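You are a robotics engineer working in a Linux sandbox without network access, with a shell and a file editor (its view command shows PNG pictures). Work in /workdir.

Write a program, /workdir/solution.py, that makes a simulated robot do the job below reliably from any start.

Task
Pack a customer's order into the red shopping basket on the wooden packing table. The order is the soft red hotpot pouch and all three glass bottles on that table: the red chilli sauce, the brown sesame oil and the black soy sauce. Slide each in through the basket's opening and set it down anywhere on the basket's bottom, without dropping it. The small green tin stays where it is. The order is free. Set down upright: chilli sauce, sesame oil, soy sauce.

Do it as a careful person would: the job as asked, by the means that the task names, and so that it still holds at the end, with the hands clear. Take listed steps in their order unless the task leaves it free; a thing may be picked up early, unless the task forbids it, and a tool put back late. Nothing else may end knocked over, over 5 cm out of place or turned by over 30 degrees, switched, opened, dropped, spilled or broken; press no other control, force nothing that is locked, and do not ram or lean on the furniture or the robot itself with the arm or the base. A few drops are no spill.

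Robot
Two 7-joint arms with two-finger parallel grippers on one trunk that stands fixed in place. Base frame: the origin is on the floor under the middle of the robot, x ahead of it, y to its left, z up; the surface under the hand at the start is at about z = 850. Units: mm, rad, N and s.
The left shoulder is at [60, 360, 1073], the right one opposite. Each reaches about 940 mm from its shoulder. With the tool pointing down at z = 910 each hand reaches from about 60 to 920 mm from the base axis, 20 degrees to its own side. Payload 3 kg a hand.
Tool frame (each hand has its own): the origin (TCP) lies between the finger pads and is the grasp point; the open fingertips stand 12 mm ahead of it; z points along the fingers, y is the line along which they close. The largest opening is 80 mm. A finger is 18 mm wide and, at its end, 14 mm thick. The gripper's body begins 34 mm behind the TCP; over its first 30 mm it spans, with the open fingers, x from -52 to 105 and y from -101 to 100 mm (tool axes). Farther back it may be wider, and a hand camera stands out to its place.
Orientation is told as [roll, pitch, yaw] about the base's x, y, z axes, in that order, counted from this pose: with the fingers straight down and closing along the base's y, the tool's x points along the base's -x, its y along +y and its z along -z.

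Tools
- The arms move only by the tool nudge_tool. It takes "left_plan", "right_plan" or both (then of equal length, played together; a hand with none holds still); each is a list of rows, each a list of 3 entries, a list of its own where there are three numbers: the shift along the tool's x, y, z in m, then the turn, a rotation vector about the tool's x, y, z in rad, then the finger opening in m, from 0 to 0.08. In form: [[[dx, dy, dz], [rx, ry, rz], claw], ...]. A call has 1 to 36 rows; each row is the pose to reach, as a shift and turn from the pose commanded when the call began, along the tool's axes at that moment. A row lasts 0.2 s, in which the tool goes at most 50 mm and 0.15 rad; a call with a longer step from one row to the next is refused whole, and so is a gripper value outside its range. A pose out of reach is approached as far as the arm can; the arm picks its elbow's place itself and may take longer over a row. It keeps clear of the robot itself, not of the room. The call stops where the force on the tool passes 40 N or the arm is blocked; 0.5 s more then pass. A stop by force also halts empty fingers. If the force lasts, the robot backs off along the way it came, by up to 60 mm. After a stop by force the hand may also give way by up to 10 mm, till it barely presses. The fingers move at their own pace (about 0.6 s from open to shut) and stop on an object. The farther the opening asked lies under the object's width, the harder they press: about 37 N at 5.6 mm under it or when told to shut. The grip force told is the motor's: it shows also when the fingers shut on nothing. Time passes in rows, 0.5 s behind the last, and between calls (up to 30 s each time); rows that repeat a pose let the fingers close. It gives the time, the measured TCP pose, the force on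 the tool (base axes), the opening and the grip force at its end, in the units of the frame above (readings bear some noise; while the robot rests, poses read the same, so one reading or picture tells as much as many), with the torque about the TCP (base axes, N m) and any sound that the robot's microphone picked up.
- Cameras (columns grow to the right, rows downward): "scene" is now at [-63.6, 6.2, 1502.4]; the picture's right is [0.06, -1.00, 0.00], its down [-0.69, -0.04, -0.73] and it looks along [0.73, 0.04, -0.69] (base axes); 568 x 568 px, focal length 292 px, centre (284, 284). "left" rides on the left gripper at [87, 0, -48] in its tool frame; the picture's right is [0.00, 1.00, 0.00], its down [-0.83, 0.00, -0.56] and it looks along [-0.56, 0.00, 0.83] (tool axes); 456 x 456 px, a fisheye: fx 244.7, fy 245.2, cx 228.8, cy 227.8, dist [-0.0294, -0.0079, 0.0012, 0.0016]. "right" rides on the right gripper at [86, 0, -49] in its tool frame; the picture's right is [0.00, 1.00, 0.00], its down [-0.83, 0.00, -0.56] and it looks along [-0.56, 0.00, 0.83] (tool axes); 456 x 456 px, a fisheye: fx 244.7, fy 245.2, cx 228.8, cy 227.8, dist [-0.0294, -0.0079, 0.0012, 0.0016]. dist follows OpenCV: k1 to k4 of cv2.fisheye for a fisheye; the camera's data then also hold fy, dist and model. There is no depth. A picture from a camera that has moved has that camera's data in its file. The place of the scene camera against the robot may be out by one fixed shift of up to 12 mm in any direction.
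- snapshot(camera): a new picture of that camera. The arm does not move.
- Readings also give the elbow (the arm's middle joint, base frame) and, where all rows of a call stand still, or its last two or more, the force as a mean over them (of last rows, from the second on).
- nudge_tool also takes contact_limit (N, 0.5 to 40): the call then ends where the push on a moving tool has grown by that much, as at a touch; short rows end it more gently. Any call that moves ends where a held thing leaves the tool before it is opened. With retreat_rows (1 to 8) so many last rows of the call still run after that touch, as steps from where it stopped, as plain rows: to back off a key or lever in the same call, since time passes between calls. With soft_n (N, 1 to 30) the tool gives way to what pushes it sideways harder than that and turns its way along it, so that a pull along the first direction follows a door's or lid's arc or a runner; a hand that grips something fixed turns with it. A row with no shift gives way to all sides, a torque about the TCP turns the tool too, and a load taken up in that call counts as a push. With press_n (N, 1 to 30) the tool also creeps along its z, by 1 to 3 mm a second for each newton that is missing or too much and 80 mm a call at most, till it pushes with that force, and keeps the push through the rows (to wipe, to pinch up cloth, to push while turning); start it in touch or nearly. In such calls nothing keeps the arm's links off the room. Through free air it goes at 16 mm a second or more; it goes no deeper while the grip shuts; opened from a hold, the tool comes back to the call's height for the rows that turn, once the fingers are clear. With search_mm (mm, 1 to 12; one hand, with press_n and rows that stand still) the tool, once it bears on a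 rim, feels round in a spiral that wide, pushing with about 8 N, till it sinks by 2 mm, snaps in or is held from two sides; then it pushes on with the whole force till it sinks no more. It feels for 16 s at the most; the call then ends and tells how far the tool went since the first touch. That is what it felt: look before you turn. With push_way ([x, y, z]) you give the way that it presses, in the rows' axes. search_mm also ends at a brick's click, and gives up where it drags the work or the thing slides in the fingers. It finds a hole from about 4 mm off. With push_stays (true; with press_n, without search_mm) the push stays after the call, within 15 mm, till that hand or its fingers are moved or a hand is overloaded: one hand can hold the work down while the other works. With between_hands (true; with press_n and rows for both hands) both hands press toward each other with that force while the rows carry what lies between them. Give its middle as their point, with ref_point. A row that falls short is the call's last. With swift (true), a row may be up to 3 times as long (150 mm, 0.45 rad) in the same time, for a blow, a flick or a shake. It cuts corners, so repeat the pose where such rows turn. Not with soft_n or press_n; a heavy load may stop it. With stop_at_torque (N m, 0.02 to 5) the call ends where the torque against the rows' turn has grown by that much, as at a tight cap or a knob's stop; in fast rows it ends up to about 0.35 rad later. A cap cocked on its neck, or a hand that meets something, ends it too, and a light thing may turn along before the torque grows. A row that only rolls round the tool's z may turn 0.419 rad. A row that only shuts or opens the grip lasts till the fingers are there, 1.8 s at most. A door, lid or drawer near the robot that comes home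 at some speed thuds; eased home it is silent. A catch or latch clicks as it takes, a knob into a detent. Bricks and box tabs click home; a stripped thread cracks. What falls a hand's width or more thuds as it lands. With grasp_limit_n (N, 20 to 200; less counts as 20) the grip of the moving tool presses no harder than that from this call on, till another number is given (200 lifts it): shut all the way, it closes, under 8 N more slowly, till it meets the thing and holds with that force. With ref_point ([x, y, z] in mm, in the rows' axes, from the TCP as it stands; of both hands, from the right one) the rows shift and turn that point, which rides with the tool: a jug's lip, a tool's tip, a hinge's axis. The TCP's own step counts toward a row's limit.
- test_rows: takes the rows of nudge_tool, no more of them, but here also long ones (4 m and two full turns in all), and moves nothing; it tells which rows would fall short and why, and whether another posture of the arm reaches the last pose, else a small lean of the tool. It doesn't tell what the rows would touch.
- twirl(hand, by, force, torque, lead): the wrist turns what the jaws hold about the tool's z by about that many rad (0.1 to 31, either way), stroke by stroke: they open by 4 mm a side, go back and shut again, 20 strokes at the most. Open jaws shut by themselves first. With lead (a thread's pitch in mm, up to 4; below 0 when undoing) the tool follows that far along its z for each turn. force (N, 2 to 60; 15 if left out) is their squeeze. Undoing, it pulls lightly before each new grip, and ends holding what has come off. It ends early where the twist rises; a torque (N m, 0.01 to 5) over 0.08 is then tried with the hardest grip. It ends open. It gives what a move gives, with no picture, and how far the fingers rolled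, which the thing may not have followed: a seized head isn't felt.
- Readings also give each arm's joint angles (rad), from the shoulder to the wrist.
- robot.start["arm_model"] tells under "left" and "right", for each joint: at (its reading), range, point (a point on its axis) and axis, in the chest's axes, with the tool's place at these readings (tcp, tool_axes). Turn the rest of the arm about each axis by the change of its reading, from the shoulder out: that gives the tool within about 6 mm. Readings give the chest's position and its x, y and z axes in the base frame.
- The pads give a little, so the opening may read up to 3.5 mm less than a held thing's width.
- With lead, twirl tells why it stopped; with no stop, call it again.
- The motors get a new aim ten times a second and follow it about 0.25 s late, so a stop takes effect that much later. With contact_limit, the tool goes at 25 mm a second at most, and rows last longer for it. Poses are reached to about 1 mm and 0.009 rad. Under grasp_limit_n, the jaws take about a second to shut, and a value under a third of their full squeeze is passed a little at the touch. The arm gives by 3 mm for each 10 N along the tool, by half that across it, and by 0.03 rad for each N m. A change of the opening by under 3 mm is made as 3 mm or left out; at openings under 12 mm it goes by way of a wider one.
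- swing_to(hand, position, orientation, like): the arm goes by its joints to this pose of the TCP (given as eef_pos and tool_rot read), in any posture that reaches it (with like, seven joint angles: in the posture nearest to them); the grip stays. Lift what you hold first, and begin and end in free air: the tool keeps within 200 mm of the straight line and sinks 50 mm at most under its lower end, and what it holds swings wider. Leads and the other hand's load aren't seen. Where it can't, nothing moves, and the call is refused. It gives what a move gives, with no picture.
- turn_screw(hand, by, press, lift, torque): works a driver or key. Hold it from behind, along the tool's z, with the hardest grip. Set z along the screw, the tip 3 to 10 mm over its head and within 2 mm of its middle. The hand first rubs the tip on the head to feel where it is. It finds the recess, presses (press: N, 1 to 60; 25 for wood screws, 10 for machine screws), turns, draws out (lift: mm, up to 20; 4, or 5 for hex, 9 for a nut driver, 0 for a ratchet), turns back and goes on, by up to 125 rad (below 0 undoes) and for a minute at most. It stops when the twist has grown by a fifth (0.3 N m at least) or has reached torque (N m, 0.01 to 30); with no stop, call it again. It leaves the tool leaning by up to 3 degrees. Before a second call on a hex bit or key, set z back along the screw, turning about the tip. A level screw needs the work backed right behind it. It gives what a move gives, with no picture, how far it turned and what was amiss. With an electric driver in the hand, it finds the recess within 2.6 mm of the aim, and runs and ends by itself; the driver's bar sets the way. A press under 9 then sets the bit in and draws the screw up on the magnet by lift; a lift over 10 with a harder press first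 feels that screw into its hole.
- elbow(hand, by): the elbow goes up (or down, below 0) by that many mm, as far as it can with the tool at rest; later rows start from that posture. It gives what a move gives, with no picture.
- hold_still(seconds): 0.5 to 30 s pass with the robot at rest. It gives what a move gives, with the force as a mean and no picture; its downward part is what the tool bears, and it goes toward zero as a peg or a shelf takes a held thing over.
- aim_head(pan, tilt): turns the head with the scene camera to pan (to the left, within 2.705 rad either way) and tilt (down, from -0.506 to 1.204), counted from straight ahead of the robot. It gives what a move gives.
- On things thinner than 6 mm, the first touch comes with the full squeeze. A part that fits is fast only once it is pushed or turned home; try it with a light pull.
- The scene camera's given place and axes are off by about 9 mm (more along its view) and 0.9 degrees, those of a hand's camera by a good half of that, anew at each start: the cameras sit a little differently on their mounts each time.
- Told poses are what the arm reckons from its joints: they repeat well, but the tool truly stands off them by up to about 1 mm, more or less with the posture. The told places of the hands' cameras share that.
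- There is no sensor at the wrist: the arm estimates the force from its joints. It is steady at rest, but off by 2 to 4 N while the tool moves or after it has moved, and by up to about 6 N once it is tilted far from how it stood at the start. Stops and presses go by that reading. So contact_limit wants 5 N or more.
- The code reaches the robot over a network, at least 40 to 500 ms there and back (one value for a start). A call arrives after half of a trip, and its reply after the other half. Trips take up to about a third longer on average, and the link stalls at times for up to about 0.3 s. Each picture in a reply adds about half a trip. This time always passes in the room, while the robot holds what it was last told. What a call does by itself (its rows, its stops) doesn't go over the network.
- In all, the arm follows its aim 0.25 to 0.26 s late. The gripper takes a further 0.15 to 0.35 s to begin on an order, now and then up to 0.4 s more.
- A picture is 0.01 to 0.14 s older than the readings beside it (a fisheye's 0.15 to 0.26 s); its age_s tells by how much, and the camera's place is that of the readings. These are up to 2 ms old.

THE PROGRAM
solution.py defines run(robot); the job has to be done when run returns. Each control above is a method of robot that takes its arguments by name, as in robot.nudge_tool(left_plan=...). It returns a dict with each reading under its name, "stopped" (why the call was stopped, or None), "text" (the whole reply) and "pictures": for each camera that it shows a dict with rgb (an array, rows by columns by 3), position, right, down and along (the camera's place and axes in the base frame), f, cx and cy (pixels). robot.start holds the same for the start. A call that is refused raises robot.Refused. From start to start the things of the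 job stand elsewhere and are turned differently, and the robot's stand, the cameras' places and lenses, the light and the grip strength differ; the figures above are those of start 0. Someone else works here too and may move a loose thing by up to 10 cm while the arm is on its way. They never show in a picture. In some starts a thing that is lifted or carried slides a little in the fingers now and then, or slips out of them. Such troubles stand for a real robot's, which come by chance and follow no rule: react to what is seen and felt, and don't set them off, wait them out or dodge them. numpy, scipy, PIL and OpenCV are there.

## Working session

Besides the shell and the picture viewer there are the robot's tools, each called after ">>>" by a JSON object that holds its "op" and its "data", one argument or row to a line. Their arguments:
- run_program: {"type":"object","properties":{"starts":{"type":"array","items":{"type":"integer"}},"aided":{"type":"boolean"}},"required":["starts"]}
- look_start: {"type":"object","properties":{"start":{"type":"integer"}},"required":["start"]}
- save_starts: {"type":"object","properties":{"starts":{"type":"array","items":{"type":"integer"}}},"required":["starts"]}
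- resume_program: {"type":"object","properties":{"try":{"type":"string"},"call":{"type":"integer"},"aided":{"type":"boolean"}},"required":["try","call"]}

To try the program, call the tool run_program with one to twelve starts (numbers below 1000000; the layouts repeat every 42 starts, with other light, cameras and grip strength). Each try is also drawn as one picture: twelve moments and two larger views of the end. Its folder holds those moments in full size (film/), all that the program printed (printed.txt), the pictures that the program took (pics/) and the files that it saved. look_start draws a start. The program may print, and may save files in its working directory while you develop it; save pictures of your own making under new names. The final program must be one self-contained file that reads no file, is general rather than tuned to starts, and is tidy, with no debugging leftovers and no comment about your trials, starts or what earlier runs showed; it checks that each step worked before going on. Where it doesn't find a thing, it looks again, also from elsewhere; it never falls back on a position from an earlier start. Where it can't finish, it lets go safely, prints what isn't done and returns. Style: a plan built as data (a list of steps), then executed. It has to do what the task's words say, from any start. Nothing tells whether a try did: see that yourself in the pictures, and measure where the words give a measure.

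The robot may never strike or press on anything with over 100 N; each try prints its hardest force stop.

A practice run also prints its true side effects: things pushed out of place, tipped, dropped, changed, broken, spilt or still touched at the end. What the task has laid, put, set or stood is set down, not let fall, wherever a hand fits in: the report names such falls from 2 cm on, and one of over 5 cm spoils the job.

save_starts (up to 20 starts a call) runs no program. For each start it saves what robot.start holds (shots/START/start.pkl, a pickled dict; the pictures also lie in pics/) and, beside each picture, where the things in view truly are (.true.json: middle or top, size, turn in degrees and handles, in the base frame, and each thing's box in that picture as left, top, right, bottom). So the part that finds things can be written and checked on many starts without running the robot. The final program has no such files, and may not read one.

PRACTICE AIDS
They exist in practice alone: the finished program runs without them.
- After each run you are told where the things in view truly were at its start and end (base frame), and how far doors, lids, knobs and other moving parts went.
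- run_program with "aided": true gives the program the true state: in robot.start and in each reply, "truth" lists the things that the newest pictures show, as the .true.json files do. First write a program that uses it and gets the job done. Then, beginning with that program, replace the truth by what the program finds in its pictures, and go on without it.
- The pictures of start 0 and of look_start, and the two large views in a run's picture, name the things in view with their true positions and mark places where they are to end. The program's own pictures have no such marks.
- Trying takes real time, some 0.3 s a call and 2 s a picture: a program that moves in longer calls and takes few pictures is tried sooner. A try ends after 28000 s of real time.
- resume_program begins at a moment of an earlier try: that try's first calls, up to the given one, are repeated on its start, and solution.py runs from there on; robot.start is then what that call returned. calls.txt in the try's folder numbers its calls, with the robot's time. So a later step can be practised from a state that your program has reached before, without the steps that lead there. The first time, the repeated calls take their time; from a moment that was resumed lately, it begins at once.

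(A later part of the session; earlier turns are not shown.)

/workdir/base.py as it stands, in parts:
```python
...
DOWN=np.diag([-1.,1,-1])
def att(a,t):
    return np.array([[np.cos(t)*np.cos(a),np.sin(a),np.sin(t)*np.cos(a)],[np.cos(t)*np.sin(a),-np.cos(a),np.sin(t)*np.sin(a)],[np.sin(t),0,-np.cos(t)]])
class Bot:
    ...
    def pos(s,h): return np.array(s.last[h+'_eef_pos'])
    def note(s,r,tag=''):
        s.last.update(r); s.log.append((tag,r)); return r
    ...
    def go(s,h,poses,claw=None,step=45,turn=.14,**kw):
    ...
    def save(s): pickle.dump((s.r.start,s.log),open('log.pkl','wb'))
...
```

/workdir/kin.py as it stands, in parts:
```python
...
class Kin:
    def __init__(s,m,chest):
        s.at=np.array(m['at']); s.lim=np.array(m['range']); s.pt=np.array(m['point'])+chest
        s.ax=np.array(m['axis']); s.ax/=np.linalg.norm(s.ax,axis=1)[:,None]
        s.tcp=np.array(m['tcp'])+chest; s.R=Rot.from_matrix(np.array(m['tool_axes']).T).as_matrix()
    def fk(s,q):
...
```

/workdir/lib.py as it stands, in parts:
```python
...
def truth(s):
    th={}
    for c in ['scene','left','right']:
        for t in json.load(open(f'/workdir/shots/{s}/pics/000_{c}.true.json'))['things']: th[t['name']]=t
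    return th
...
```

View /workdir/v/a.png

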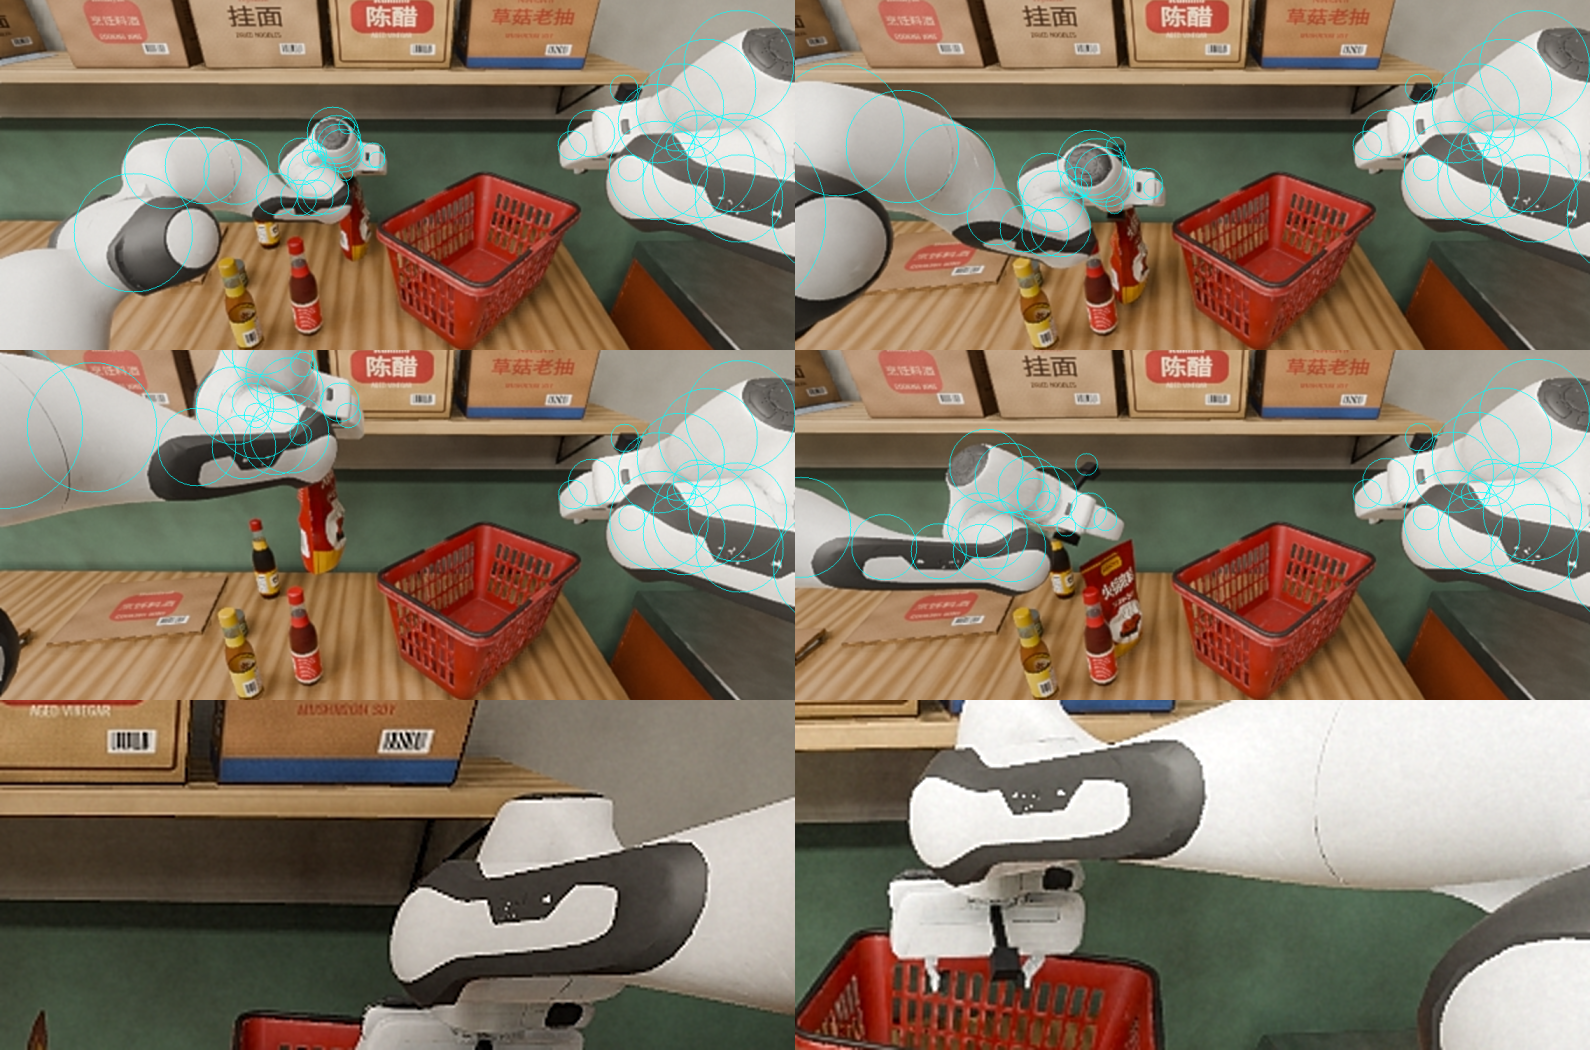

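```bash
mkdir -p /workdir/src; cd /workdir; cat > src/a_model.py <<'E'
"""Pack the hotpot pouch and the three bottles into the shopping basket.

The hand cameras survey the table. From that picture of the scene a plan is built, a list of trips
that each carry one thing, and the trips are executed and checked one by one. Things are gripped at
their tops with the hand leaning back, camera uppermost, so that the wrist passes under the shelf.

Units are mm and rad, in the base frame. A pose is [x, y, z, heading, lean]: the fingers point along
the heading, leaning that far from straight down, and they close horizontally.
"""
import itertools
from dataclasses import dataclass, replace

import cv2
import numpy as np
from scipy import ndimage
from scipy.optimize import least_squares
from scipy.spatial.transform import Rotation

# ------------------------------------------------------------------ furniture and things

TABLE_Z = 850.0
TABLE_DEPTH = 620.0
SHELF_Z = 1355.0            # underside of the shelf over the table
SHELF_DEPTH = 265.0         # from the table's back edge to the shelf's front edge
FLOOR_Z = 854.0             # the basket's bottom, inside
RIM_Z = 1090.0              # top of the folded handles on the basket's rim
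FLOOR_HALF = np.array([166.0, 101.0])
RIM_HALF = np.array([215.0, 150.0])
CARRY_Z = 1368.0            # at this height a carried thing passes over all others


@dataclass(frozen=True)
class Kind:
    """The shape of a thing (a stadium-shaped section at each height) and how it is gripped."""
    height: float
    half_length: float
    levels: tuple
    radii: tuple
    grip_height: float = 0.0
    opening: float = 0.0
    held_gap: tuple = ()


TALL_BOTTLE = Kind(250, 0, (0, 140, 195), (32, 32, 17), 236, 58, (25, 38))
KINDS = {
    "chilli sauce": TALL_BOTTLE,
    "soy sauce": TALL_BOTTLE,
    "sesame oil": Kind(235, 0, (0, 130, 185), (29, 29, 17), 222, 58, (25, 38)),
    "pouch": Kind(270, 80, (0, 100, 200, 270), (42, 42, 20, 12), 252, 58, (0.7, 16)),
    "tin": Kind(66, 0, (0, 66), (31, 31)),
}
ORDER = ("chilli sauce", "soy sauce", "sesame oil", "pouch")


@dataclass(frozen=True)
class Thing:
    """An upright thing on the table or, if packed, in the basket."""
    name: str
    x: float
    y: float
    yaw: float = 0.0
    packed: bool = False

    @property
    def kind(self):
        return KINDS[self.name]

    @property
    def xy(self):
        return np.array([self.x, self.y])

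    @property
    def foot(self):
        return FLOOR_Z if self.packed else TABLE_Z

    def distance(self, points):
        """Signed distance of points from the thing's surface."""
        kind = self.kind
        u, v = to_frame(points, self.x, self.y, self.yaw)
        height = points[..., 2] - self.foot
        radius = np.interp(height, kind.levels, kind.radii)
        u = np.maximum(np.abs(u) - np.maximum(kind.half_length - radius, 0), 0)
        return corner(np.sqrt(u * u + v * v) - radius, height - kind.height)


@dataclass(frozen=True)
class Basket:
    x: float
    y: float
    yaw: float

    def place(self, u, v):
        """Base x and y of a point that is given along and across the basket."""
        c, s = np.cos(self.yaw), np.sin(self.yaw)
        return self.x + c * u - s * v, self.y + s * u + c * v

    def outside(self, points, half, radius=40.0):
        """Signed distance, seen from above, from a rounded rectangle round the basket's middle."""
        u, v = to_frame(points, self.x, self.y, self.yaw)
        return corner(np.abs(u) - half[0] + radius, np.abs(v) - half[1] + radius) - radius

    def distance(self, points):
        """Signed distance of points from the basket's walls and rim."""
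        z = points[..., 2]
        flare = np.interp(z, (FLOOR_Z, 1060, 1075), (3, 38, 38))
        half_thickness = np.interp(z, (1040, 1060), (3, 12))
        side = np.abs(self.outside(points, FLOOR_HALF) - flare) - half_thickness
        return corner(side, z - RIM_Z)


@dataclass(frozen=True)
class Scene:
    back: float             # x of the table's back edge
    basket: Basket
    things: tuple

    @property
    def shelf(self):
        return self.back - SHELF_DEPTH

    def get(self, name):
        return next((thing for thing in self.things if thing.name == name), None)

    def without(self, name):
        return replace(self, things=tuple(thing for thing in self.things if thing.name != name))

    def having(self, thing):
        return replace(self, things=self.without(thing.name).things + (thing,))

    def clearance(self, points, radii):
        """The free space round each of the spheres."""
        x, y, z = points[..., 0], points[..., 1], points[..., 2]
        bracket = np.maximum(0.87 * (SHELF_Z - z) - 0.5 * (x - self.shelf - 20), y + 290)
        free = np.minimum(np.minimum(corner(self.shelf - x, SHELF_Z - z), bracket), self.back - x)
        low = z - radii < TABLE_Z + 310
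        if low.any():
            near = points[low]
            distances = [body.distance(near) for body in self.things + (self.basket,)]
            free[low] = np.minimum(free[low], np.min(distances, axis=0))
        return free - radii


def corner(a, b):
    """Signed distance from the quadrant a < 0, b < 0."""
    outer = np.sqrt(np.maximum(a, 0) ** 2 + np.maximum(b, 0) ** 2)
    return outer + np.minimum(np.maximum(a, b), 0)


def to_frame(points, x, y, yaw):
    c, s = float(np.cos(yaw)), float(np.sin(yaw))
    dx, dy = points[..., 0] - float(x), points[..., 1] - float(y)
    return c * dx + s * dy, c * dy - s * dx


def unit(vectors):
    vectors = np.asarray(vectors, float)
    return vectors / np.linalg.norm(vectors, axis=-1, keepdims=True)


def half_turn(angle):
    """The angle, modulo half a turn, that is nearest to zero."""
    return (angle + np.pi / 2) % np.pi - np.pi / 2


def body_spheres(kind):
    """Spheres (along, across, up, radius) that fill a thing, counted from where it is gripped."""
    spheres = []
    for height in np.arange(40, kind.grip_height - 20, 40):
        radius = np.interp(height, kind.levels, kind.radii)
        reach = max(kind.half_length - radius, 0)
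        spheres += [(u, 0, height, radius) for u in np.unique(np.linspace(-reach, reach, 4))]
    radius = kind.radii[0] - 10
    for angle in np.arange(8) * np.pi / 4:
        spheres.append((max(kind.half_length - 10, radius) * np.cos(angle), radius * np.sin(angle), 10, 10))
    if kind.half_length:
        spheres += [(u, 0, kind.height - 12, 12) for u in (-68, 68)]
    return np.array(spheres) - (0, 0, kind.grip_height, 0)


# ------------------------------------------------------------------ the arms

SIDES = {"left": 1, "right": -1}
FINGERS_DOWN = np.diag([-1.0, 1.0, -1.0])       # tool axes at roll, pitch, yaw = 0
HOME_LEAN = np.radians(30)
HOME_JOINTS = (-0.3, -0.45, 0.0, 1.95, 0.0, 1.0, -2.95)
ELBOW_STRAIGHT = 0.47       # joint 4 of a fully stretched arm
OTHER_SIDE = 370.0          # a hand keeps this side of the other one, which waits at home

# (x, y, z, radius) in the tool frame: the gripper's body, the block under it, the camera, the wrist.
HAND_SPHERES = np.array(
    [(-9, y, -44, 11) for y in np.linspace(-91, 91, 13)]
    + [(9, y, -44, 11) for y in np.linspace(-91, 91, 5)]
    + [(0, y, -86, 32) for y in np.linspace(-72, 72, 5)]
    + [(-42, y, -54, 13) for y in (-6, 6)] + [(-36, 0, -76, 21), (88, 0, -66, 23), (55, 0, -75, 15)]
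    + [(0, 0, z, 56) for z in (-130, -165, -200, -225, -250)])
# (back from the wrist along the forearm, towards the forearm's side plate, radius)
FOREARM_SPHERES = np.array([(320, 0, 62), (260, 0, 62), (205, 20, 58), (150, 72, 42), (100, 86, 42),
                            (50, 88, 44), (0, 84, 54), (0, 40, 56), (0, -5, 56)])


def home(hand):
    return np.array([500.0, SIDES[hand] * 500.0, CARRY_Z, 0.0, HOME_LEAN])


def attitude(pose):
    """The tool's axes, as columns, at one pose or at an array of them."""
    ca, sa, ct, st = np.cos(pose[..., 3]), np.sin(pose[..., 3]), np.cos(pose[..., 4]), np.sin(pose[..., 4])
    rows = [[ct * ca, sa, st * ca], [ct * sa, -ca, st * sa], [st, np.zeros_like(st), -ct]]
    return np.stack([np.stack(row, axis=-1) for row in rows], axis=-2)


def subdivide(vias, step, turn):
    """The poses along straight legs between vias (..., K, 5), without the first via."""
    poses = []
    for k in range(vias.shape[-2] - 1):
        first, leg = vias[..., k, :], vias[..., k + 1, :] - vias[..., k, :]
        count = max(np.linalg.norm(leg[..., :3], axis=-1).max() / step,
                    np.linalg.norm(leg[..., 3:], axis=-1).max() / turn)
        count = max(int(np.ceil(count)), 1)
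        poses += [first + leg * (i + 1) / count for i in range(count)]
    return np.stack(poses, axis=-2)


class Arm:
    """Kinematics and body of one arm. All methods work on batches of postures."""

    def __init__(self, hand, model, chest):
        self.hand, self.side = hand, SIDES[hand]
        self.zero, self.range = np.array(model["at"]), np.array(model["range"])
        self.points, self.axes = np.array(model["point"]) + chest, unit(model["axis"])
        self.tcp = np.array(model["tcp"]) + chest
        self.tool = Rotation.from_matrix(np.transpose(model["tool_axes"])).as_matrix()
        self.skews = [np.cross(np.eye(3), axis) for axis in self.axes]
        self.home_joints = np.array([HOME_JOINTS])
        for _ in range(12):
            self.home_joints = self.advance(self.home_joints, home(hand)[None])
        self.home_joints = self.home_joints[0]

    def bearing(self, x, y):
        return np.arctan2(y - self.points[0, 1], x - self.points[0, 0])

    def chain(self, joints):
        """The TCP, the tool's axes, and a point on and the axis of each joint."""
        turn, shift, points, axes = np.tile(np.eye(3), (len(joints), 1, 1)), 0.0, [], []
        for angle, point, axis, skew in zip((joints - self.zero).T, self.points, self.axes, self.skews):
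            points.append(turn @ point + shift)
            axes.append(turn @ axis)
            angle = angle[:, None, None]
            turn = turn @ (np.eye(3) + np.sin(angle) * skew + (1 - np.cos(angle)) * (skew @ skew))
            shift = points[-1] - turn @ point
        return turn @ self.tcp + shift, turn @ self.tool, np.stack(points, 1), np.stack(axes, 1)

    def advance(self, joints, poses):
        """One step towards the poses by the least joint motion, which is how the robot moves."""
        tcp, tool, points, axes = self.chain(joints)
        jacobian = np.concatenate([np.cross(axes, tcp[:, None] - points) / 1000, axes], axis=2)
        error = np.concatenate([(poses[:, :3] - tcp) / 1000,
                                np.cross(tool, attitude(poses), axis=1).sum(axis=2) / 2], axis=1)
        normal = jacobian.transpose(0, 2, 1) @ jacobian + 1e-4 * np.eye(6)
        return joints + np.clip((jacobian @ np.linalg.solve(normal, error[..., None]))[..., 0], -0.5, 0.5)

    def follow(self, joints, poses):
        """The postures (N, S, 7) through which the arm follows poses (N, S, 5)."""
        joints, postures = np.broadcast_to(joints, (len(poses), 7)), []
        for k in range(poses.shape[1]):
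            joints = self.advance(joints, poses[:, k])
            postures.append(joints)
        return np.stack(postures, axis=1)

    def posture(self, poses):
        """The postures in which the arm arrives at poses (N, 5) from home."""
        vias = np.stack([np.broadcast_to(home(self.hand), poses.shape), poses, poses, poses], axis=1)
        return self.follow(self.home_joints, subdivide(vias, 70, 0.2))[:, -1]

    def margin(self, scene, postures, poses, load=None):
        """For each posture the least room, in mm, to the scene and to the limits of the arm."""
        shape, joints, poses = postures.shape[:-1], postures.reshape(-1, 7), poses.reshape(-1, 5)
        tcp, _, points, axes = self.chain(joints)
        wrist = points[:, 4]
        ahead = axes[:, 4] * np.sign(np.sum(axes[:, 4] * (wrist - points[:, 3]), axis=1))[:, None]
        forearm = (wrist[:, None] - ahead[:, None] * FOREARM_SPHERES[:, :1]
                   - self.side * axes[:, 5, None] * FOREARM_SPHERES[:, 1:2])
        gap = 16 if load else 29
        fingers = [(0, side * (gap + y), z, r) for side in (-1, 1) for y, z, r in ((7, 2, 11), (14, -20, 14))]
        hand = np.vstack([HAND_SPHERES, fingers])
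        centres = [forearm, poses[:, None, :3] + hand[:, :3] @ attitude(poses).transpose(0, 2, 1)]
        radii = [FOREARM_SPHERES[:, 2], hand[:, 3]]
        if load:
            body = body_spheres(load)
            upright = attitude(poses * (1, 1, 1, 1, 0)) * (1, 1, -1)
            centres.append(poses[:, None, :3] + body[:, :3] @ upright.transpose(0, 2, 1))
            radii.append(body[:, 3])
        centres = np.concatenate(centres, axis=1).astype(np.float32)
        radii = np.concatenate(radii).astype(np.float32)
        limits = np.minimum(joints - self.range[:, 0], self.range[:, 1] - joints).min(axis=1)
        margins = [scene.clearance(centres, radii).min(axis=1),
                   (self.side * centres[..., 1] - radii).min(axis=1) + OTHER_SIDE,
                   100 * limits, 50 * (joints[:, 3] - ELBOW_STRAIGHT),
                   100 - 5 * np.linalg.norm(tcp - poses[:, :3], axis=1)]
        return np.min(margins, axis=0).reshape(shape)

    def trace(self, scene, joints, vias, load=None):
        """The least margin along each of the paths (N, K, 5), and the postures at their ends."""
        poses = subdivide(vias, 25, 0.12)
        postures = self.follow(joints, poses)
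        margins = self.margin(scene, postures, poses, load).min(axis=1)
        swing = np.abs(np.diff(postures, axis=1, prepend=postures[:, :1])).max(axis=(1, 2))
        return np.minimum(margins, 100 * (0.45 - swing)), postures[:, -1]
E
cat > src/c_plan.py <<'E'


# ------------------------------------------------------------------ planning

MARGINS = (11.0, 7.0, 3.0)  # room asked of a plan: the first that can be had
LEANS = np.radians([28, 38, 48, 56, 18])
HEADINGS = np.radians([0, 12, -12, 24, -24, 36, -36, 50, -50])
HOVER = 16.0                # a thing is lifted this far before it moves sideways
BOTTLE_SLOTS = [(u, v) for u in (-118, -40, 40, 118) for v in (-54, 54)]
POUCH_SLOTS = ([(u, 0, np.pi / 2) for u in (-110, 110)] + [(u, v, 0) for u in (-70, 70) for v in (-45, 45)]
               + [(s * 88, 0, a * np.pi / 4) for s in (-1, 1) for a in (-1, 1)])


@dataclass(frozen=True)
class Trip:
    """One step of the plan: a hand takes a thing and sets it down as goal."""
    hand: str
    thing: Thing
    goal: Thing
    grip: np.ndarray        # the pose that grips the thing
    release: np.ndarray     # the pose that sets it down
    approach: np.ndarray    # vias from home to the pose over the thing
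    carry: np.ndarray       # vias from the lifted thing to just over its goal
    retreat: np.ndarray     # vias from the pose over the set-down thing back home


def lifted(pose):
    return pose + (0, 0, HOVER, 0, 0)


def backed_off(pose):
    """The pose from which the open hand looks at a thing, clear of its top."""
    shift = np.zeros_like(pose)
    shift[..., 0], shift[..., 1], shift[..., 2] = -25 * np.cos(pose[..., 3]), -25 * np.sin(pose[..., 3]), 48
    return pose + shift


def grip_pose(thing, heading, lean):
    return np.array([thing.x, thing.y, thing.foot + thing.kind.grip_height, heading, lean])


def ways_up(arm, scene, pose):
    """Batches of paths from a pose out from under the shelf to carrying height, the simplest first."""
    def way(setback, aside, first, rise, relax):
        top = pose + (-max(pose[0] - scene.shelf + setback, 0), aside, 0, 0, 0)
        top[3] += relax * (arm.bearing(*top[:2]) - top[3])
        start, knee = pose + (0, 0, first, 0, 0), top + (0, 0, max(first, rise), 0, 0)
        top[2] = CARRY_Z
        return pose, start, knee, top

    profiles = ((0, 60), (0, 0), (0, 130), (70, 70))
    for options in (((85, 130), (0,), profiles[:2], (0,)),
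                    ((50, 65, 85, 130, 200), (0, 35, -35), profiles, (0,)),
                    ((65, 100, 180), (0, 80, -80, 160, -160), profiles, (0, 0.8))):
        paths = [way(setback, aside, *profile, relax)
                 for setback, aside, profile, relax in itertools.product(*options)]
        yield np.unique(np.array(paths), axis=0)


def best_path(arm, scene, joints, batches, load, enough):
    """The roomiest path of the first batch that holds one with enough margin, or None."""
    for paths in batches:
        margins, _ = arm.trace(scene, joints, paths, load)
        length = np.linalg.norm(np.diff(paths[..., :3], axis=1), axis=2).sum(axis=1)
        best = np.argmax(np.minimum(margins, 25) - 0.01 * length - 100 * (margins < enough))
        if margins[best] >= enough:
            return paths[best]
    return None


def crossings(first, last):
    """Paths between two poses at carrying height: straight, or bowed away from the shelf."""
    def bowed(back):
        return [first, 0.75 * first + 0.25 * last - back, 0.25 * first + 0.75 * last - back, last]
    return [np.array([bowed(np.array([back, 0, 0, 0, 0])) for back in (0, 30, 70, 120)])]


class Planner:
    """Searches for a list of trips that keeps a given margin all the way."""

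    def __init__(self, arms, enough, budget=1500):
        self.arms, self.enough, self.budget = arms, enough, budget

    def stances(self, arm, scene, things, lean):
        """Yield the ways in which an arm can stand at one of the things with its fingers round it.

        Each is (thing, pose, way up with the thing, way up without it). The scene lacks the thing.
        """
        options = []
        for thing in things:
            bearing = arm.bearing(thing.x, thing.y)
            if thing.name != "pouch":
                headings = bearing + HEADINGS
            else:
                aligned = bearing + half_turn(thing.yaw - bearing)
                twists = (0, 0.25, 0.5, 0.75, 0.95) if thing is self.source else (0,)
                headings = [aligned - twist * np.sign(aligned - bearing) for twist in twists]
                headings += [aligned - np.sign(aligned - bearing) * (np.pi - twist) for twist in twists]
                headings = [heading for heading in headings if abs(heading - bearing) < 1.1]
            options += [(thing, grip_pose(thing, heading, lean)) for heading in headings]
        if not options:
            return
        poses = np.array([pose for _, pose in options])
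        joints, kind = arm.posture(poses), things[0].kind
        margins = np.minimum(arm.margin(scene, joints, poses),
                             arm.margin(scene, joints, poses, kind) + 4)
        for ends in (lifted(poses), backed_off(poses)):
            margins = np.minimum(margins, arm.margin(scene, arm.advance(joints, ends), ends))
        failures = {}
        for (thing, pose), posture, margin in zip(options, joints, margins):
            if margin < self.enough or failures.get(thing, 0) >= 3 or self.budget <= 0:
                continue
            self.budget -= 1
            ways = []
            for end, load, around in ((lifted(pose), kind, scene), (backed_off(pose), None, scene.having(thing))):
                start = arm.advance(posture[None], end[None])
                ways.append(best_path(arm, around, start, ways_up(arm, scene, end), load, self.enough))
                if ways[-1] is None:
                    failures[thing] = failures.get(thing, 0) + 1
                    break
            else:
                yield thing, pose, *ways

    def join(self, arm, scene, pick, place):
        """The trip that links two stances, if the arm keeps its margin through the whole of it."""
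        (thing, grip, way_out, way_in), (goal, release, way_down, way_off) = pick, place
        rest, joints, legs = scene.without(thing.name), arm.home_joints, []
        for before, after, around, load in ((home(arm.hand)[None], way_in[::-1], scene, None),
                                            (way_out, way_down[::-1], rest, thing.kind),
                                            (way_off, home(arm.hand)[None], scene.having(goal), None)):
            if legs:
                joints = arm.follow(joints, subdivide(np.array([[legs[-1][-1], before[0]]]), 25, 0.12))[0, -1]
            paths = np.array([np.vstack([before[:-1], middle, after[1:]])
                              for middle in crossings(before[-1], after[0])[0]])
            path = best_path(arm, around, joints, [paths], load, self.enough - 2)
            if path is None:
                return None
            legs.append(path)
            joints = arm.trace(around, joints, path[None], load)[1][0]
        return Trip(arm.hand, thing, goal, grip, release, *legs)

    def trips(self, scene, thing, goals, hands):
        """Yield trips that bring the thing to one of the goals, at most one for each goal."""
        self.source, rest = thing, scene.without(thing.name)
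        picks = {}
        for goal in goals:
            trip = None
            for hand, lean in itertools.product(hands, LEANS):
                arm = self.arms[hand]
                if (hand, lean) not in picks:
                    self.source = thing
                    picks[hand, lean] = next(self.stances(arm, rest, [thing], lean), None)
                if picks[hand, lean] is None:
                    continue
                for place in itertools.islice(self.stances(arm, rest, [goal], lean), 2):
                    trip = self.join(arm, scene, picks[hand, lean], place)
                    if trip:
                        break
                if trip:
                    yield trip
                    break
            if not any(picks.values()):
                return

    def plan(self, scene, staged=()):
        """The trips that pack all that is still on the table, or None."""
        waiting = sorted((thing for thing in scene.things if thing.name in ORDER and not thing.packed),
                         key=lambda thing: (thing.name not in staged, thing.name == "pouch", thing.x))
        if not waiting:
            return []
        for thing in waiting:
            slots = free_slots(scene, thing.name)
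            for trip in itertools.islice(self.trips(scene, thing, slots, ("right", "left")), 2):
                rest = self.plan(scene.having(trip.goal), staged)
                if rest is not None:
                    return [trip] + rest
            if thing.name in staged:
                continue
            for trip in itertools.islice(self.trips(scene, thing, staging_spots(scene, thing), ("left", "right")), 1):
                rest = self.plan(scene.having(trip.goal), staged + (thing.name,))
                if rest is not None:
                    return [trip] + rest
        return None


def fits(scene, thing, room):
    """Whether the thing could stand there with that much room to the others."""
    body = body_spheres(thing.kind)
    c, s = np.cos(thing.yaw), np.sin(thing.yaw)
    centres = (body[:, :3] @ np.array([[c, s, 0], [-s, c, 0], [0, 0, 1]])
               + (thing.x, thing.y, thing.foot + thing.kind.grip_height))
    return scene.without(thing.name).clearance(centres, body[:, 3]).min() >= room


def slots_for(scene, name):
    basket = scene.basket
    if name == "pouch":
        slots = [Thing(name, *basket.place(u, v), basket.yaw + turn, True) for u, v, turn in POUCH_SLOTS]
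    else:
        slots = [Thing(name, *basket.place(u, v), 0.0, True) for u, v in BOTTLE_SLOTS]
    return [slot for slot in slots if fits(scene, slot, 7)]


def free_slots(scene, name):
    """Places in the basket for a thing that leave room for the rest, the best first."""
    def leaves_room(after):
        waiting = [thing.name for thing in after.things if thing.name in ORDER and not thing.packed]
        if "pouch" in waiting:
            return any(leaves_room(after.having(slot)) for slot in slots_for(after, "pouch"))
        return not waiting or len(slots_for(after, "soy sauce")) >= len(waiting)

    slots = [slot for slot in slots_for(scene, name) if leaves_room(scene.having(slot))]
    return sorted(slots, key=lambda slot: max(slot.x - scene.shelf - 20, 0) - 0.3 * slot.x - 0.2 * slot.y)


def staging_spots(scene, thing):
    """Places on the table, in front of the shelf, where both arms can take a thing."""
    spots = []
    for x, y in itertools.product(scene.shelf - np.arange(110, 280, 40), np.arange(-120, 330, 40)):
        spot = Thing(thing.name, x, y, 0.0)
        if scene.basket.outside(np.array([x, y, 0]), RIM_HALF) > 0 and fits(scene, spot, 45):
            spots.append(spot)
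    return sorted(spots, key=lambda spot: abs(spot.y - 40) + 0.5 * abs(spot.x - 580))[:8]


def make_plan(arms, scene):
    for enough in MARGINS:
        plan = Planner(arms, enough).plan(scene)
        if plan is not None:
            return plan
    return None
E
cat > tp.py <<'E'
import sys,time,os
os.environ['OMP_NUM_THREADS']=os.environ['OPENBLAS_NUM_THREADS']='1'
from lib import truth,start,pickle
exec(open('src/a_model.py').read()+open('src/c_plan.py').read())
NAMES={'chilli sauce':'chilli sauce bottle','soy sauce':'soy sauce bottle','sesame oil':'sesame oil bottle','pouch':'hotpot base pouch','tin':'mint tin'}
NEAR={2,3,8,10,13,14,15,16,17,18,19,22,23,24}
def scene_of(s):
    th=truth(s); b=th.get('shopping basket',{'centre':[690,0],'yaw':0})
    return Scene(985. if s in NEAR else 1035.,Basket(*b['centre'][:2],np.radians(b['yaw'])),tuple(Thing(n,*th[t]['centre'][:2],np.radians(th[t]['yaw'])) for n,t in NAMES.items()))
st=start(0)
arms={h:Arm(h,st['arm_model'][h],np.array(st['chest position'])) for h in SIDES}
def show(plan): return ' | '.join('%s %s%s l%.0f h%.0f>%.0f (%.0f,%.0f)'%(t.hand[0].upper(),t.thing.name[:3],'' if t.goal.packed else '*',np.degrees(t.grip[4]),np.degrees(t.grip[3]),np.degrees(t.release[3]),t.goal.x,t.goal.y) for t in plan)
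if __name__=='__main__':
  for s in map(int,sys.argv[1:]):
    sc=scene_of(s); t=time.time()
    for e in MARGINS:
        P=Planner(arms,e,400); plan=P.plan(sc)
        if plan is not None: break
    print(s,'m',e,'%.0fs'%(time.time()-t),400-P.budget,plan and show(plan),flush=True)
E
python3 -c "
from tp import *
print(arms['left'].home_joints.round(2),arms['right'].home_joints.round(2))"
(timeout 550 python3 tp.py $(seq 0 2 29) > p0.txt & timeout 550 python3 tp.py $(seq 1 2 29) > p1.txt; wait); sort -n p0.txt p1.txt
```

```text
[-0.16 -0.54 -0.15  2.    0.08  1.17 -3.46] [-0.16 -0.54 -0.15  2.    0.08  1.17 -3.46]
0 m 3.0 78s 400 None
1 m 11.0 2s 39 L ses l38 h-2>-1 (754,-166) | L chi l28 h-15>-36 (698,-110) | L soy* l48 h4>-24 (500,40) | L soy l28 h-36>-35 (643,-54) | L pou l48 h0>-45 (706,-257)
2 m 3.0 58s 400 None
3 m 3.0 74s 400 None
4 m 3.0 85s 400 None
5 m 3.0 69s 400 None
6 m 3.0 56s 400 None
7 m 3.0 71s 400 None
8 m 3.0 81s 400 None
9 m 3.0 60s 400 None
10 m 3.0 64s 400 None
11 m 3.0 70s 400 None
12 m 3.0 78s 400 None
13 m 3.0 46s 55 L ses l28 h-35>-36 (749,-141) | L chi l28 h-30>-41 (677,-172) | L soy l48 h-7>-44 (719,-271) | L pou l48 h48>-22 (580,-271)
14 m 11.0 1s 24 L ses l28 h24>25 (749,41) | L chi l28 h-3>-30 (732,-35) | L soy l28 h9>-27 (644,65) | L pou l38 h46>-13 (645,-169)
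15 m 3.0 57s 400 None
17 m 3.0 59s 400 None
```

```bash
cd /workdir; python3 - <<'E'
import re
s=open('src/a_model.py').read()
s=s.replace("return np.array([500.0, SIDES[hand] * 500.0, CARRY_Z, 0.0, HOME_LEAN])","return np.array([500.0, SIDES[hand] * 500.0, CARRY_Z, SIDES[hand] * 0.3, HOME_LEAN])")
s=s.replace("HOME_JOINTS = (-0.3, -0.45, 0.0, 1.95, 0.0, 1.0, -2.95)","HOME_JOINTS = (-0.25, -0.54, 0.0, 2.0, 0.0, 1.17, -3.1)")
open('src/a_model.py','w').write(s)
E
cat > dbg.py <<'E'
from tp import *
np.set_printoptions(precision=2,suppress=True,linewidth=170)
def why(arm,scene,q,pose,load=None):
    out={}
    class S:
        def clearance(s,c,r):
            s.c,s.r=c[0],r; return scene.clearance(c,r)
    sp=S(); m=arm.margin(sp,q[None],pose[None],load)[0]
    d={t.name[:3]:t.distance(sp.c)-sp.r for t in scene.things}; d['bas']=scene.basket.distance(sp.c)-sp.r
    d['shelf']=corner(scene.shelf-sp.c[:,0],SHELF_Z-sp.c[:,2])-sp.r; d['wall']=scene.back-sp.c[:,0]-sp.r
    d['other']=arm.side*sp.c[:,1]-sp.r+OTHER_SIDE
    return '%.0f '%m+' '.join('%s:%.0f#%d'%(k,v.min(),v.argmin()) for k,v in d.items() if v.min()<14)+' q'+str(q)
if __name__=='__main__':
    print(arms['left'].home_joints)
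    sc=scene_of(int(sys.argv[1]))
    for t in sc.things[:4]:
        for h in SIDES:
            a=arms[h]
            for lean in LEANS[:3]:
                b=a.bearing(t.x,t.y) if t.name!='pouch' else half_turn(t.yaw)
                p=grip_pose(t,b,lean); q=a.posture(p[None])[0]
                P=Planner(arms,7); P.source=t
                r=next(P.stances(a,sc.without(t.name),[t],lean),None)
                print(t.name[:3],h[0],round(np.degrees(lean)),why(a,sc.without(t.name),q,p,t.kind),r is not None)
    for n in('sesame oil','pouch'):
      for t in slots_for(sc,n):
        o=[]
        for h in SIDES:
            for lean in LEANS:
                P=Planner(arms,7); P.source=None
                r=next(P.stances(arms[h],sc.without(t.name),[t],lean),None); o.append('+' if r else '.' if P.budget<1500 else '_')
            o.append(' ')
        print(n,t.xy.round(),round(np.degrees(half_turn(t.yaw))),''.join(o))
E
python3 dbg.py 5
```

```text
[-0.27 -0.54 -0.03  2.02 -0.02  1.14 -3.13]
chi l 28 21  q[ 0.11 -0.17  0.32  2.39  0.11  0.42 -3.22] True
chi l 38 21  q[ 0.17 -0.18  0.28  2.49  0.18  0.16 -3.28] True
chi l 48 22  q[ 0.42 -0.14  0.05  2.57  0.24 -0.13 -3.34] True
chi r 28 53  q[ 0.2   0.31  0.6   1.85 -0.31  0.56 -2.94] True
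chi r 38 53  q[ 0.17  0.29  0.6   1.97 -0.43  0.29 -2.84] True
chi r 48 53  q[ 0.26  0.28  0.44  2.02 -0.73  0.04 -2.55] True
soy l 28 10 chi:10#21 q[-0.01 -0.11  0.23  2.33  0.06  0.43 -3.18] True
soy l 38 5 chi:5#21 q[ 0.02 -0.12  0.21  2.44  0.1   0.16 -3.21] True
soy l 48 0 chi:0#21 q[ 0.2  -0.1   0.05  2.52  0.15 -0.12 -3.27] True
soy r 28 22  q[ 0.39  0.72  0.61  1.27 -0.52  0.8  -2.89] False
soy r 38 19  q[ 0.33  0.67  0.62  1.43 -0.64  0.52 -2.78] True
soy r 48 9 chi:9#34 q[ 0.27  0.67  0.64  1.51 -0.92  0.3  -2.54] True
ses l 28 24  q[-0.07 -0.56  0.07  2.79  0.09  0.42 -3.2 ] True
ses l 38 14  q[-0.03 -0.58  0.05  2.9   0.1   0.16 -3.21] True
ses l 48 5  q[ 0.01 -0.54  0.02  2.99  0.09 -0.14 -3.21] True
ses r 28 -54 other:-54#35 q[ 0.59  0.87  0.74  1.11 -0.69  0.88 -2.86] False
ses r 38 -39 other:-39#35 q[ 0.49  0.83  0.78  1.29 -0.85  0.62 -2.71] False
ses r 48 -26 other:-26#22 q[ 0.45  0.82  0.76  1.38 -1.08  0.39 -2.51] False
pou l 28 51  q[-0.05  0.39  0.35  1.64 -0.4   0.69 -2.63] True
pou l 38 42  q[-0.09  0.35  0.36  1.76 -0.62  0.46 -2.44] False
pou l 48 24  q[-0.16  0.35  0.4   1.81 -1.03  0.31 -2.07] False
pou r 28 -1241 chi:3#8 q[ 0.82  1.44  0.46  0.24 -0.83  1.52 -2.54] False
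pou r 38 -122  q[ 0.69  1.3   0.49  0.09 -0.94  1.26 -2.43] False
pou r 48 -12 chi:1#6 q[ 0.65  1.3   0.69  0.23 -1.29  1.08 -2.24] True
sesame oil [ 755. -366.] 0 _____ .+++_ 
sesame oil [ 648. -353.] 0 _____ +___. 
sesame oil [ 765. -288.] 0 _____ ++++_ 
sesame oil [ 658. -275.] 0 .____ +___+ 
sesame oil [ 774. -209.] 0 _____ +++_+ 
sesame oil [ 667. -196.] 0 .___. +___+ 
sesame oil [ 784. -131.] 0 _____ ++__+ 
sesame oil [ 677. -118.] 0 ____. +___+ 
pouch [ 703. -351.] -7 _____ ...__ 
pouch [ 729. -133.] -7 ...._ ..... 
pouch [ 752. -317.] 83 _____ _____ 
pouch [ 663. -306.] 83 _____ _____ 
pouch [ 769. -178.] 83 _____ _____ 
pouch [ 680. -167.] 83 _____ _____ 
pouch [ 705. -329.] 38 _____ _____ 
pouch [ 705. -329.] -52 _____ ..++_ 
pouch [ 727. -155.] 38 _____ _____ 
pouch [ 727. -155.] -52 ..+__ _____ 
```

```bash
cd /workdir; cat base.py > solution.py; cat >> solution.py <<'E'
def run(robot):
    b=Bot(robot); rad=np.radians
    def snap(c): b.note(robot.snapshot(camera=c),'snap')
    for h,sg in(('left',1),('right',-1)):
        p=b.pos(h)
        b.go(h,[([p[0]-10,p[1],1270],DOWN),([480,sg*330,1330],DOWN)])
    for h,sg in(('right',-1),('left',1)):
        snap(h)
        b.go(h,[([520,sg*330,1340],att(sg*np.pi/2,0))]); snap(h)
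        R=att(sg*.3,rad(30))
        b.note(robot.swing_to(hand=h,position=[500,sg*500,1368],orientation=Rot.from_matrix(R@DOWN.T).as_euler('xyz').tolist(),like=[-0.27,-0.54,-0.03,2.02,-0.02,1.14,-3.13]))
        b.cmd[h]=(np.array([500,sg*500,1368.]),R); snap(h)
    snap('scene')
    for h,sg in(('right',-1),('left',1)):
        for x,y,z,a,t in((610,460,1280,15,52),(590,260,1368,30,32),(610,130,1270,-15,52),(570,-40,1368,-38,35)):
            b.go(h,[([x,sg*y,z],att(sg*rad(a),rad(t)))]); snap(h)
        b.go(h,[([500,sg*500,1368],att(sg*.3,rad(30)))])
    b.save()
E
```

```text
(no output)
```

>>> {"op": "run_program", "data": {
  "starts": [0,4,9,14,25,26,29],
  "aided": true
}}

```text
start 0: the program ran to its end; ended at 53 s after 31 calls; force stops 0; side effects: none; picture: runs/007_start0/film.png
truly, at the start (base frame, mm): chilli sauce bottle middle [661.0, 257.0, 975.0], turned -90.0 degrees; basket top [713.0, -265.0, 854.0], turned -144.0 degrees; sesame oil bottle middle [452.0, 391.0, 968.0], turned 90.0 degrees; hotpot base pouch middle [843.0, 110.0, 985.0], turned -92.0 degrees; soy sauce bottle middle [765.0, 375.0, 975.0], turned 176.0 degrees; shopping basket right handle middle [583.0, -361.0, 1084.0], turned to 90.0 degrees (shut 90.0, open -12.0); shopping basket middle [713.0, -265.0, 965.0], turned -144.0 degrees; shopping basket left handle middle [844.0, -171.0, 1084.0], turned to 90.0 degrees (shut 90.0, open -12.0); mint tin middle [570.0, 452.0, 883.0], turned 0.0 degrees; small dark soy carton middle [900.0, -200.0, 1470.0], turned -91.0 degrees; small noodle carton middle [900.0, 360.0, 1470.0], turned -86.0 degrees
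truly, at the end (base frame, mm): chilli sauce bottle middle [661.0, 257.0, 975.0], turned -90.0 degrees; basket top [713.0, -265.0, 854.0], turned -144.0 degrees; sesame oil bottle middle [452.0, 391.0, 968.0], turned 90.0 degrees; hotpot base pouch middle [843.0, 110.0, 985.0], turned -92.0 degrees; soy sauce bottle middle [765.0, 375.0, 975.0], turned 176.0 degrees; shopping basket right handle middle [583.0, -361.0, 1084.0], turned to 90.0 degrees (shut 90.0, open -12.0); small cooking wine carton middle [900.0, 640.0, 1470.0], turned -89.0 degrees; small noodle carton middle [900.0, 360.0, 1470.0], turned -86.0 degrees
truly, parts that move: shopping basket right handle turns from 90 (shut) to -12 (open) degrees: 90 at the start, 90 to 90 on the way, 90 at the end; shopping basket left handle turns from 90 (shut) to -12 (open) degrees: 90 at the start, 90 to 90 on the way, 90 at the end

start 4: the program ran to its end; ended at 53 s after 31 calls; force stops 0; side effects: none; picture: runs/007_start4/film.png
truly, at the start (base frame, mm): chilli sauce bottle middle [771.0, 84.0, 975.0], turned -89.0 degrees; basket top [679.0, -307.0, 854.0], turned -77.0 degrees; sesame oil bottle middle [799.0, 197.0, 968.0], turned -87.0 degrees; hotpot base pouch middle [950.0, 148.0, 985.0], turned 1.0 degrees; soy sauce bottle middle [943.0, 250.0, 975.0], turned -177.0 degrees; shopping basket left handle middle [643.0, -149.0, 1084.0], turned to 90.0 degrees (shut 90.0, open -12.0); shopping basket middle [679.0, -307.0, 965.0], turned -77.0 degrees; shopping basket right handle middle [717.0, -464.0, 1084.0], turned to 90.0 degrees (shut 90.0, open -12.0); mint tin middle [719.0, 450.0, 883.0], turned 0.0 degrees; small noodle carton middle [900.0, 310.0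, 1470.0], turned -86.0 degrees; small vinegar carton middle [900.0, 30.0, 1470.0], turned -91.0 degrees; small dark soy carton middle [900.0, -250.0, 1470.0], turned -91.0 degrees
truly, at the end (base frame, mm): chilli sauce bottle middle [771.0, 84.0, 975.0], turned -89.0 degrees; basket top [679.0, -307.0, 854.0], turned -77.0 degrees; sesame oil bottle middle [799.0, 197.0, 968.0], turned -87.0 degrees; hotpot base pouch middle [950.0, 148.0, 985.0], turned 1.0 degrees; soy sauce bottle middle [943.0, 250.0, 975.0], turned -177.0 degrees; shopping basket right handle middle [717.0, -464.0, 1084.0], turned to 90.0 degrees (shut 90.0, open -12.0); small cooking wine carton middle [900.0, 590.0, 1470.0], turned -89.0 degrees
truly, parts that move: shopping basket left handle turns from 90 (shut) to -12 (open) degrees: 90 at the start, 90 to 90 on the way, 90 at the end; shopping basket right handle turns from 90 (shut) to -12 (open) degrees: 90 at the start, 90 to 90 on the way, 90 at the end

start 9: the program ran to its end; ended at 40 s after 31 calls; force stops 0; side effects: none; picture: runs/007_start9/film.png
truly, at the start (base frame, mm): chilli sauce bottle middle [630.0, -84.0, 975.0], turned 90.0 degrees; basket top [653.0, -348.0, 854.0], turned 6.0 degrees; sesame oil bottle middle [760.0, 21.0, 968.0], turned -180.0 degrees; hotpot base pouch middle [750.0, -62.0, 985.0], turned 0.0 degrees; soy sauce bottle middle [737.0, 110.0, 975.0], turned 24.0 degrees; shopping basket left handle middle [492.0, -365.0, 1084.0], turned to 90.0 degrees (shut 90.0, open -12.0); shopping basket middle [653.0, -348.0, 965.0], turned 6.0 degrees; shopping basket right handle middle [814.0, -329.0, 1084.0], turned to 90.0 degrees (shut 90.0, open -12.0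); mint tin middle [570.0, 238.0, 883.0], turned 0.0 degrees; small noodle carton middle [900.0, 260.0, 1470.0], turned -86.0 degrees
truly, at the end (base frame, mm): chilli sauce bottle middle [630.0, -84.0, 975.0], turned 90.0 degrees; basket top [653.0, -348.0, 854.0], turned 6.0 degrees; sesame oil bottle middle [760.0, 21.0, 968.0], turned -180.0 degrees; hotpot base pouch middle [750.0, -62.0, 985.0], turned 0.0 degrees; soy sauce bottle middle [737.0, 110.0, 975.0], turned 24.0 degrees; shopping basket left handle middle [492.0, -365.0, 1084.0], turned to 90.0 degrees (shut 90.0, open -12.0); small cooking wine carton middle [900.0, 540.0, 1470.0], turned -89.0 degrees
truly, parts that move: shopping basket left handle turns from 90 (shut) to -12 (open) degrees: 90 at the start, 90 to 90 on the way, 90 at the end; shopping basket right handle turns from 90 (shut) to -12 (open) degrees: 90 at the start, 90 to 90 on the way, 90 at the end

start 14: the program ran to its end; ended at 44 s after 31 calls; force stops 0; side effects: none; picture: runs/007_start14/film.png
truly, at the start (base frame, mm): chilli sauce bottle middle [501.0, 340.0, 975.0], turned -89.0 degrees; basket top [670.0, -62.0, 854.0], turned 77.0 degrees; sesame oil bottle middle [500.0, 267.0, 968.0], turned -88.0 degrees; hotpot base pouch middle [650.0, 312.0, 985.0], turned -91.0 degrees; soy sauce bottle middle [743.0, 470.0, 975.0], turned 89.0 degrees; shopping basket right handle middle [706.0, 96.0, 1084.0], turned to 90.0 degrees (shut 90.0, open -12.0); shopping basket left handle middle [632.0, -219.0, 1084.0], turned to 90.0 degrees (shut 90.0, open -12.0); shopping basket middle [670.0, -62.0, 965.0], turned 77.0 degrees; mint tin middle [520.0, 579.0, 883.0], turned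 0.0 degrees; small vinegar carton middle [850.0, 30.0, 1470.0], turned -91.0 degrees; small dark soy carton middle [850.0, -250.0, 1470.0], turned -91.0 degrees
truly, at the end (base frame, mm): chilli sauce bottle middle [501.0, 340.0, 975.0], turned -89.0 degrees; basket top [670.0, -62.0, 854.0], turned 77.0 degrees; sesame oil bottle middle [500.0, 267.0, 968.0], turned -88.0 degrees; hotpot base pouch middle [650.0, 312.0, 985.0], turned -91.0 degrees; soy sauce bottle middle [743.0, 470.0, 975.0], turned 89.0 degrees; small cooking wine carton middle [850.0, 590.0, 1470.0], turned -89.0 degrees; small noodle carton middle [850.0, 310.0, 1470.0], turned -86.0 degrees; shopping basket left handle middle [632.0, -219.0, 1084.0], turned to 90.0 degrees (shut 90.0, open -12.0); small dark soy carton middle [850.0, -250.0, 1470.0], turned -91.0 degrees
truly, parts that move: shopping basket right handle turns from 90 (shut) to -12 (open) degrees: 90 at the start, 90 to 90 on the way, 90 at the end; shopping basket left handle turns from 90 (shut) to -12 (open) degrees: 90 at the start, 90 to 90 on the way, 90 at the end

start 25: the program ran to its end; ended at 50 s after 31 calls; force stops 0; side effects: none; picture: runs/007_start25/film.png
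truly, at the start (base frame, mm): chilli sauce bottle middle [605.0, -61.0, 975.0], turned 92.0 degrees; basket top [805.0, -170.0, 854.0], turned 90.0 degrees; sesame oil bottle middle [547.0, 384.0, 968.0], turned 94.0 degrees; hotpot base pouch middle [865.0, 150.0, 985.0], turned 0.0 degrees; soy sauce bottle middle [777.0, 402.0, 975.0], turned 162.0 degrees; shopping basket right handle middle [804.0, -8.0, 1084.0], turned to 90.0 degrees (shut 90.0, open -12.0); shopping basket left handle middle [804.0, -332.0, 1084.0], turned to 90.0 degrees (shut 90.0, open -12.0); mint tin middle [685.0, 450.0, 883.0], turned 0.0 degrees; shopping basket middle [805.0, -170.0, 965.0], turned 90.0 degrees; small dark soy carton middle [900.0, -250.0, 1470.0], turned -91.0 degrees
truly, at the end (base frame, mm): chilli sauce bottle middle [605.0, -61.0, 975.0], turned 92.0 degrees; basket top [805.0, -170.0, 854.0], turned 90.0 degrees; sesame oil bottle middle [547.0, 384.0, 968.0], turned 94.0 degrees; hotpot base pouch middle [865.0, 150.0, 985.0], turned 0.0 degrees; soy sauce bottle middle [777.0, 402.0, 975.0], turned 162.0 degrees; small cooking wine carton middle [900.0, 590.0, 1470.0], turned -89.0 degrees; shopping basket left handle middle [804.0, -332.0, 1084.0], turned to 90.0 degrees (shut 90.0, open -12.0)
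truly, parts that move: shopping basket right handle turns from 90 (shut) to -12 (open) degrees: 90 at the start, 90 to 90 on the way, 90 at the end; shopping basket left handle turns from 90 (shut) to -12 (open) degrees: 90 at the start, 90 to 90 on the way, 90 at the end

start 26: the program ran to its end; ended at 45 s after 31 calls; force stops 0; side effects: none; picture: runs/007_start26/film.png
truly, at the start (base frame, mm): chilli sauce bottle middle [492.0, -144.0, 975.0], turned -87.0 degrees; basket top [690.0, -335.0, 854.0], turned 90.0 degrees; sesame oil bottle middle [599.0, 200.0, 968.0], turned -175.0 degrees; hotpot base pouch middle [750.0, -15.0, 985.0], turned 0.0 degrees; soy sauce bottle middle [473.0, 236.0, 975.0], turned 75.0 degrees; shopping basket left handle middle [689.0, -497.0, 1084.0], turned to 90.0 degrees (shut 90.0, open -12.0); shopping basket middle [690.0, -335.0, 965.0], turned 90.0 degrees; shopping basket right handle middle [689.0, -173.0, 1084.0], turned to 90.0 degrees (shut 90.0, open -12.0); mint tin middle [570.0, 285.0, 883.0], turned 0.0 degrees; small noodle carton middle [900.0, 260.0, 1470.0], turned -86.0 degrees; small vinegar carton middle [900.0, -20.0, 1470.0], turned -91.0 degrees
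truly, at the end (base frame, mm): chilli sauce bottle middle [492.0, -144.0, 975.0], turned -87.0 degrees; basket top [690.0, -335.0, 854.0], turned 90.0 degrees; sesame oil bottle middle [599.0, 200.0, 968.0], turned -175.0 degrees; hotpot base pouch middle [750.0, -15.0, 985.0], turned 0.0 degrees; soy sauce bottle middle [473.0, 236.0, 975.0], turned 75.0 degrees; shopping basket left handle middle [689.0, -497.0, 1084.0], turned to 90.0 degrees (shut 90.0, open -12.0); small cooking wine carton middle [900.0, 540.0, 1470.0], turned -89.0 degrees
truly, parts that move: shopping basket left handle turns from 90 (shut) to -12 (open) degrees: 90 at the start, 90 to 90 on the way, 90 at the end; shopping basket right handle turns from 90 (shut) to -12 (open) degrees: 90 at the start, 90 to 90 on the way, 90 at the end

start 29: the program ran to its end; ended at 49 s after 31 calls; force stops 0; side effects: none; picture: runs/007_start29/film.png
truly, at the start (base frame, mm): chilli sauce bottle middle [581.0, 266.0, 975.0], turned 90.0 degrees; basket top [699.0, 19.0, 854.0], turned -170.0 degrees; sesame oil bottle middle [521.0, 524.0, 968.0], turned 92.0 degrees; hotpot base pouch middle [750.0, 313.0, 985.0], turned 0.0 degrees; soy sauce bottle middle [877.0, 483.0, 975.0], turned -108.0 degrees; shopping basket right handle middle [540.0, -9.0, 1084.0], turned to 90.0 degrees (shut 90.0, open -12.0); shopping basket middle [699.0, 19.0, 965.0], turned -170.0 degrees; shopping basket left handle middle [859.0, 45.0, 1084.0], turned to 90.0 degrees (shut 90.0, open -12.0); mint tin middle [570.0, 613.0, 883.0], turned 0.0 degrees
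truly, at the end (base frame, mm): chilli sauce bottle middle [581.0, 266.0, 975.0], turned 90.0 degrees; basket top [699.0, 19.0, 854.0], turned -170.0 degrees; sesame oil bottle middle [521.0, 524.0, 968.0], turned 92.0 degrees; hotpot base pouch middle [750.0, 313.0, 985.0], turned 0.0 degrees; soy sauce bottle middle [877.0, 483.0, 975.0], turned -108.0 degrees; small cooking wine carton middle [900.0, 590.0, 1470.0], turned -89.0 degrees
truly, parts that move: shopping basket right handle turns from 90 (shut) to -12 (open) degrees: 90 at the start, 90 to 90 on the way, 90 at the end; shopping basket left handle turns from 90 (shut) to -12 (open) degrees: 90 at the start, 90 to 90 on the way, 90 at the end
```

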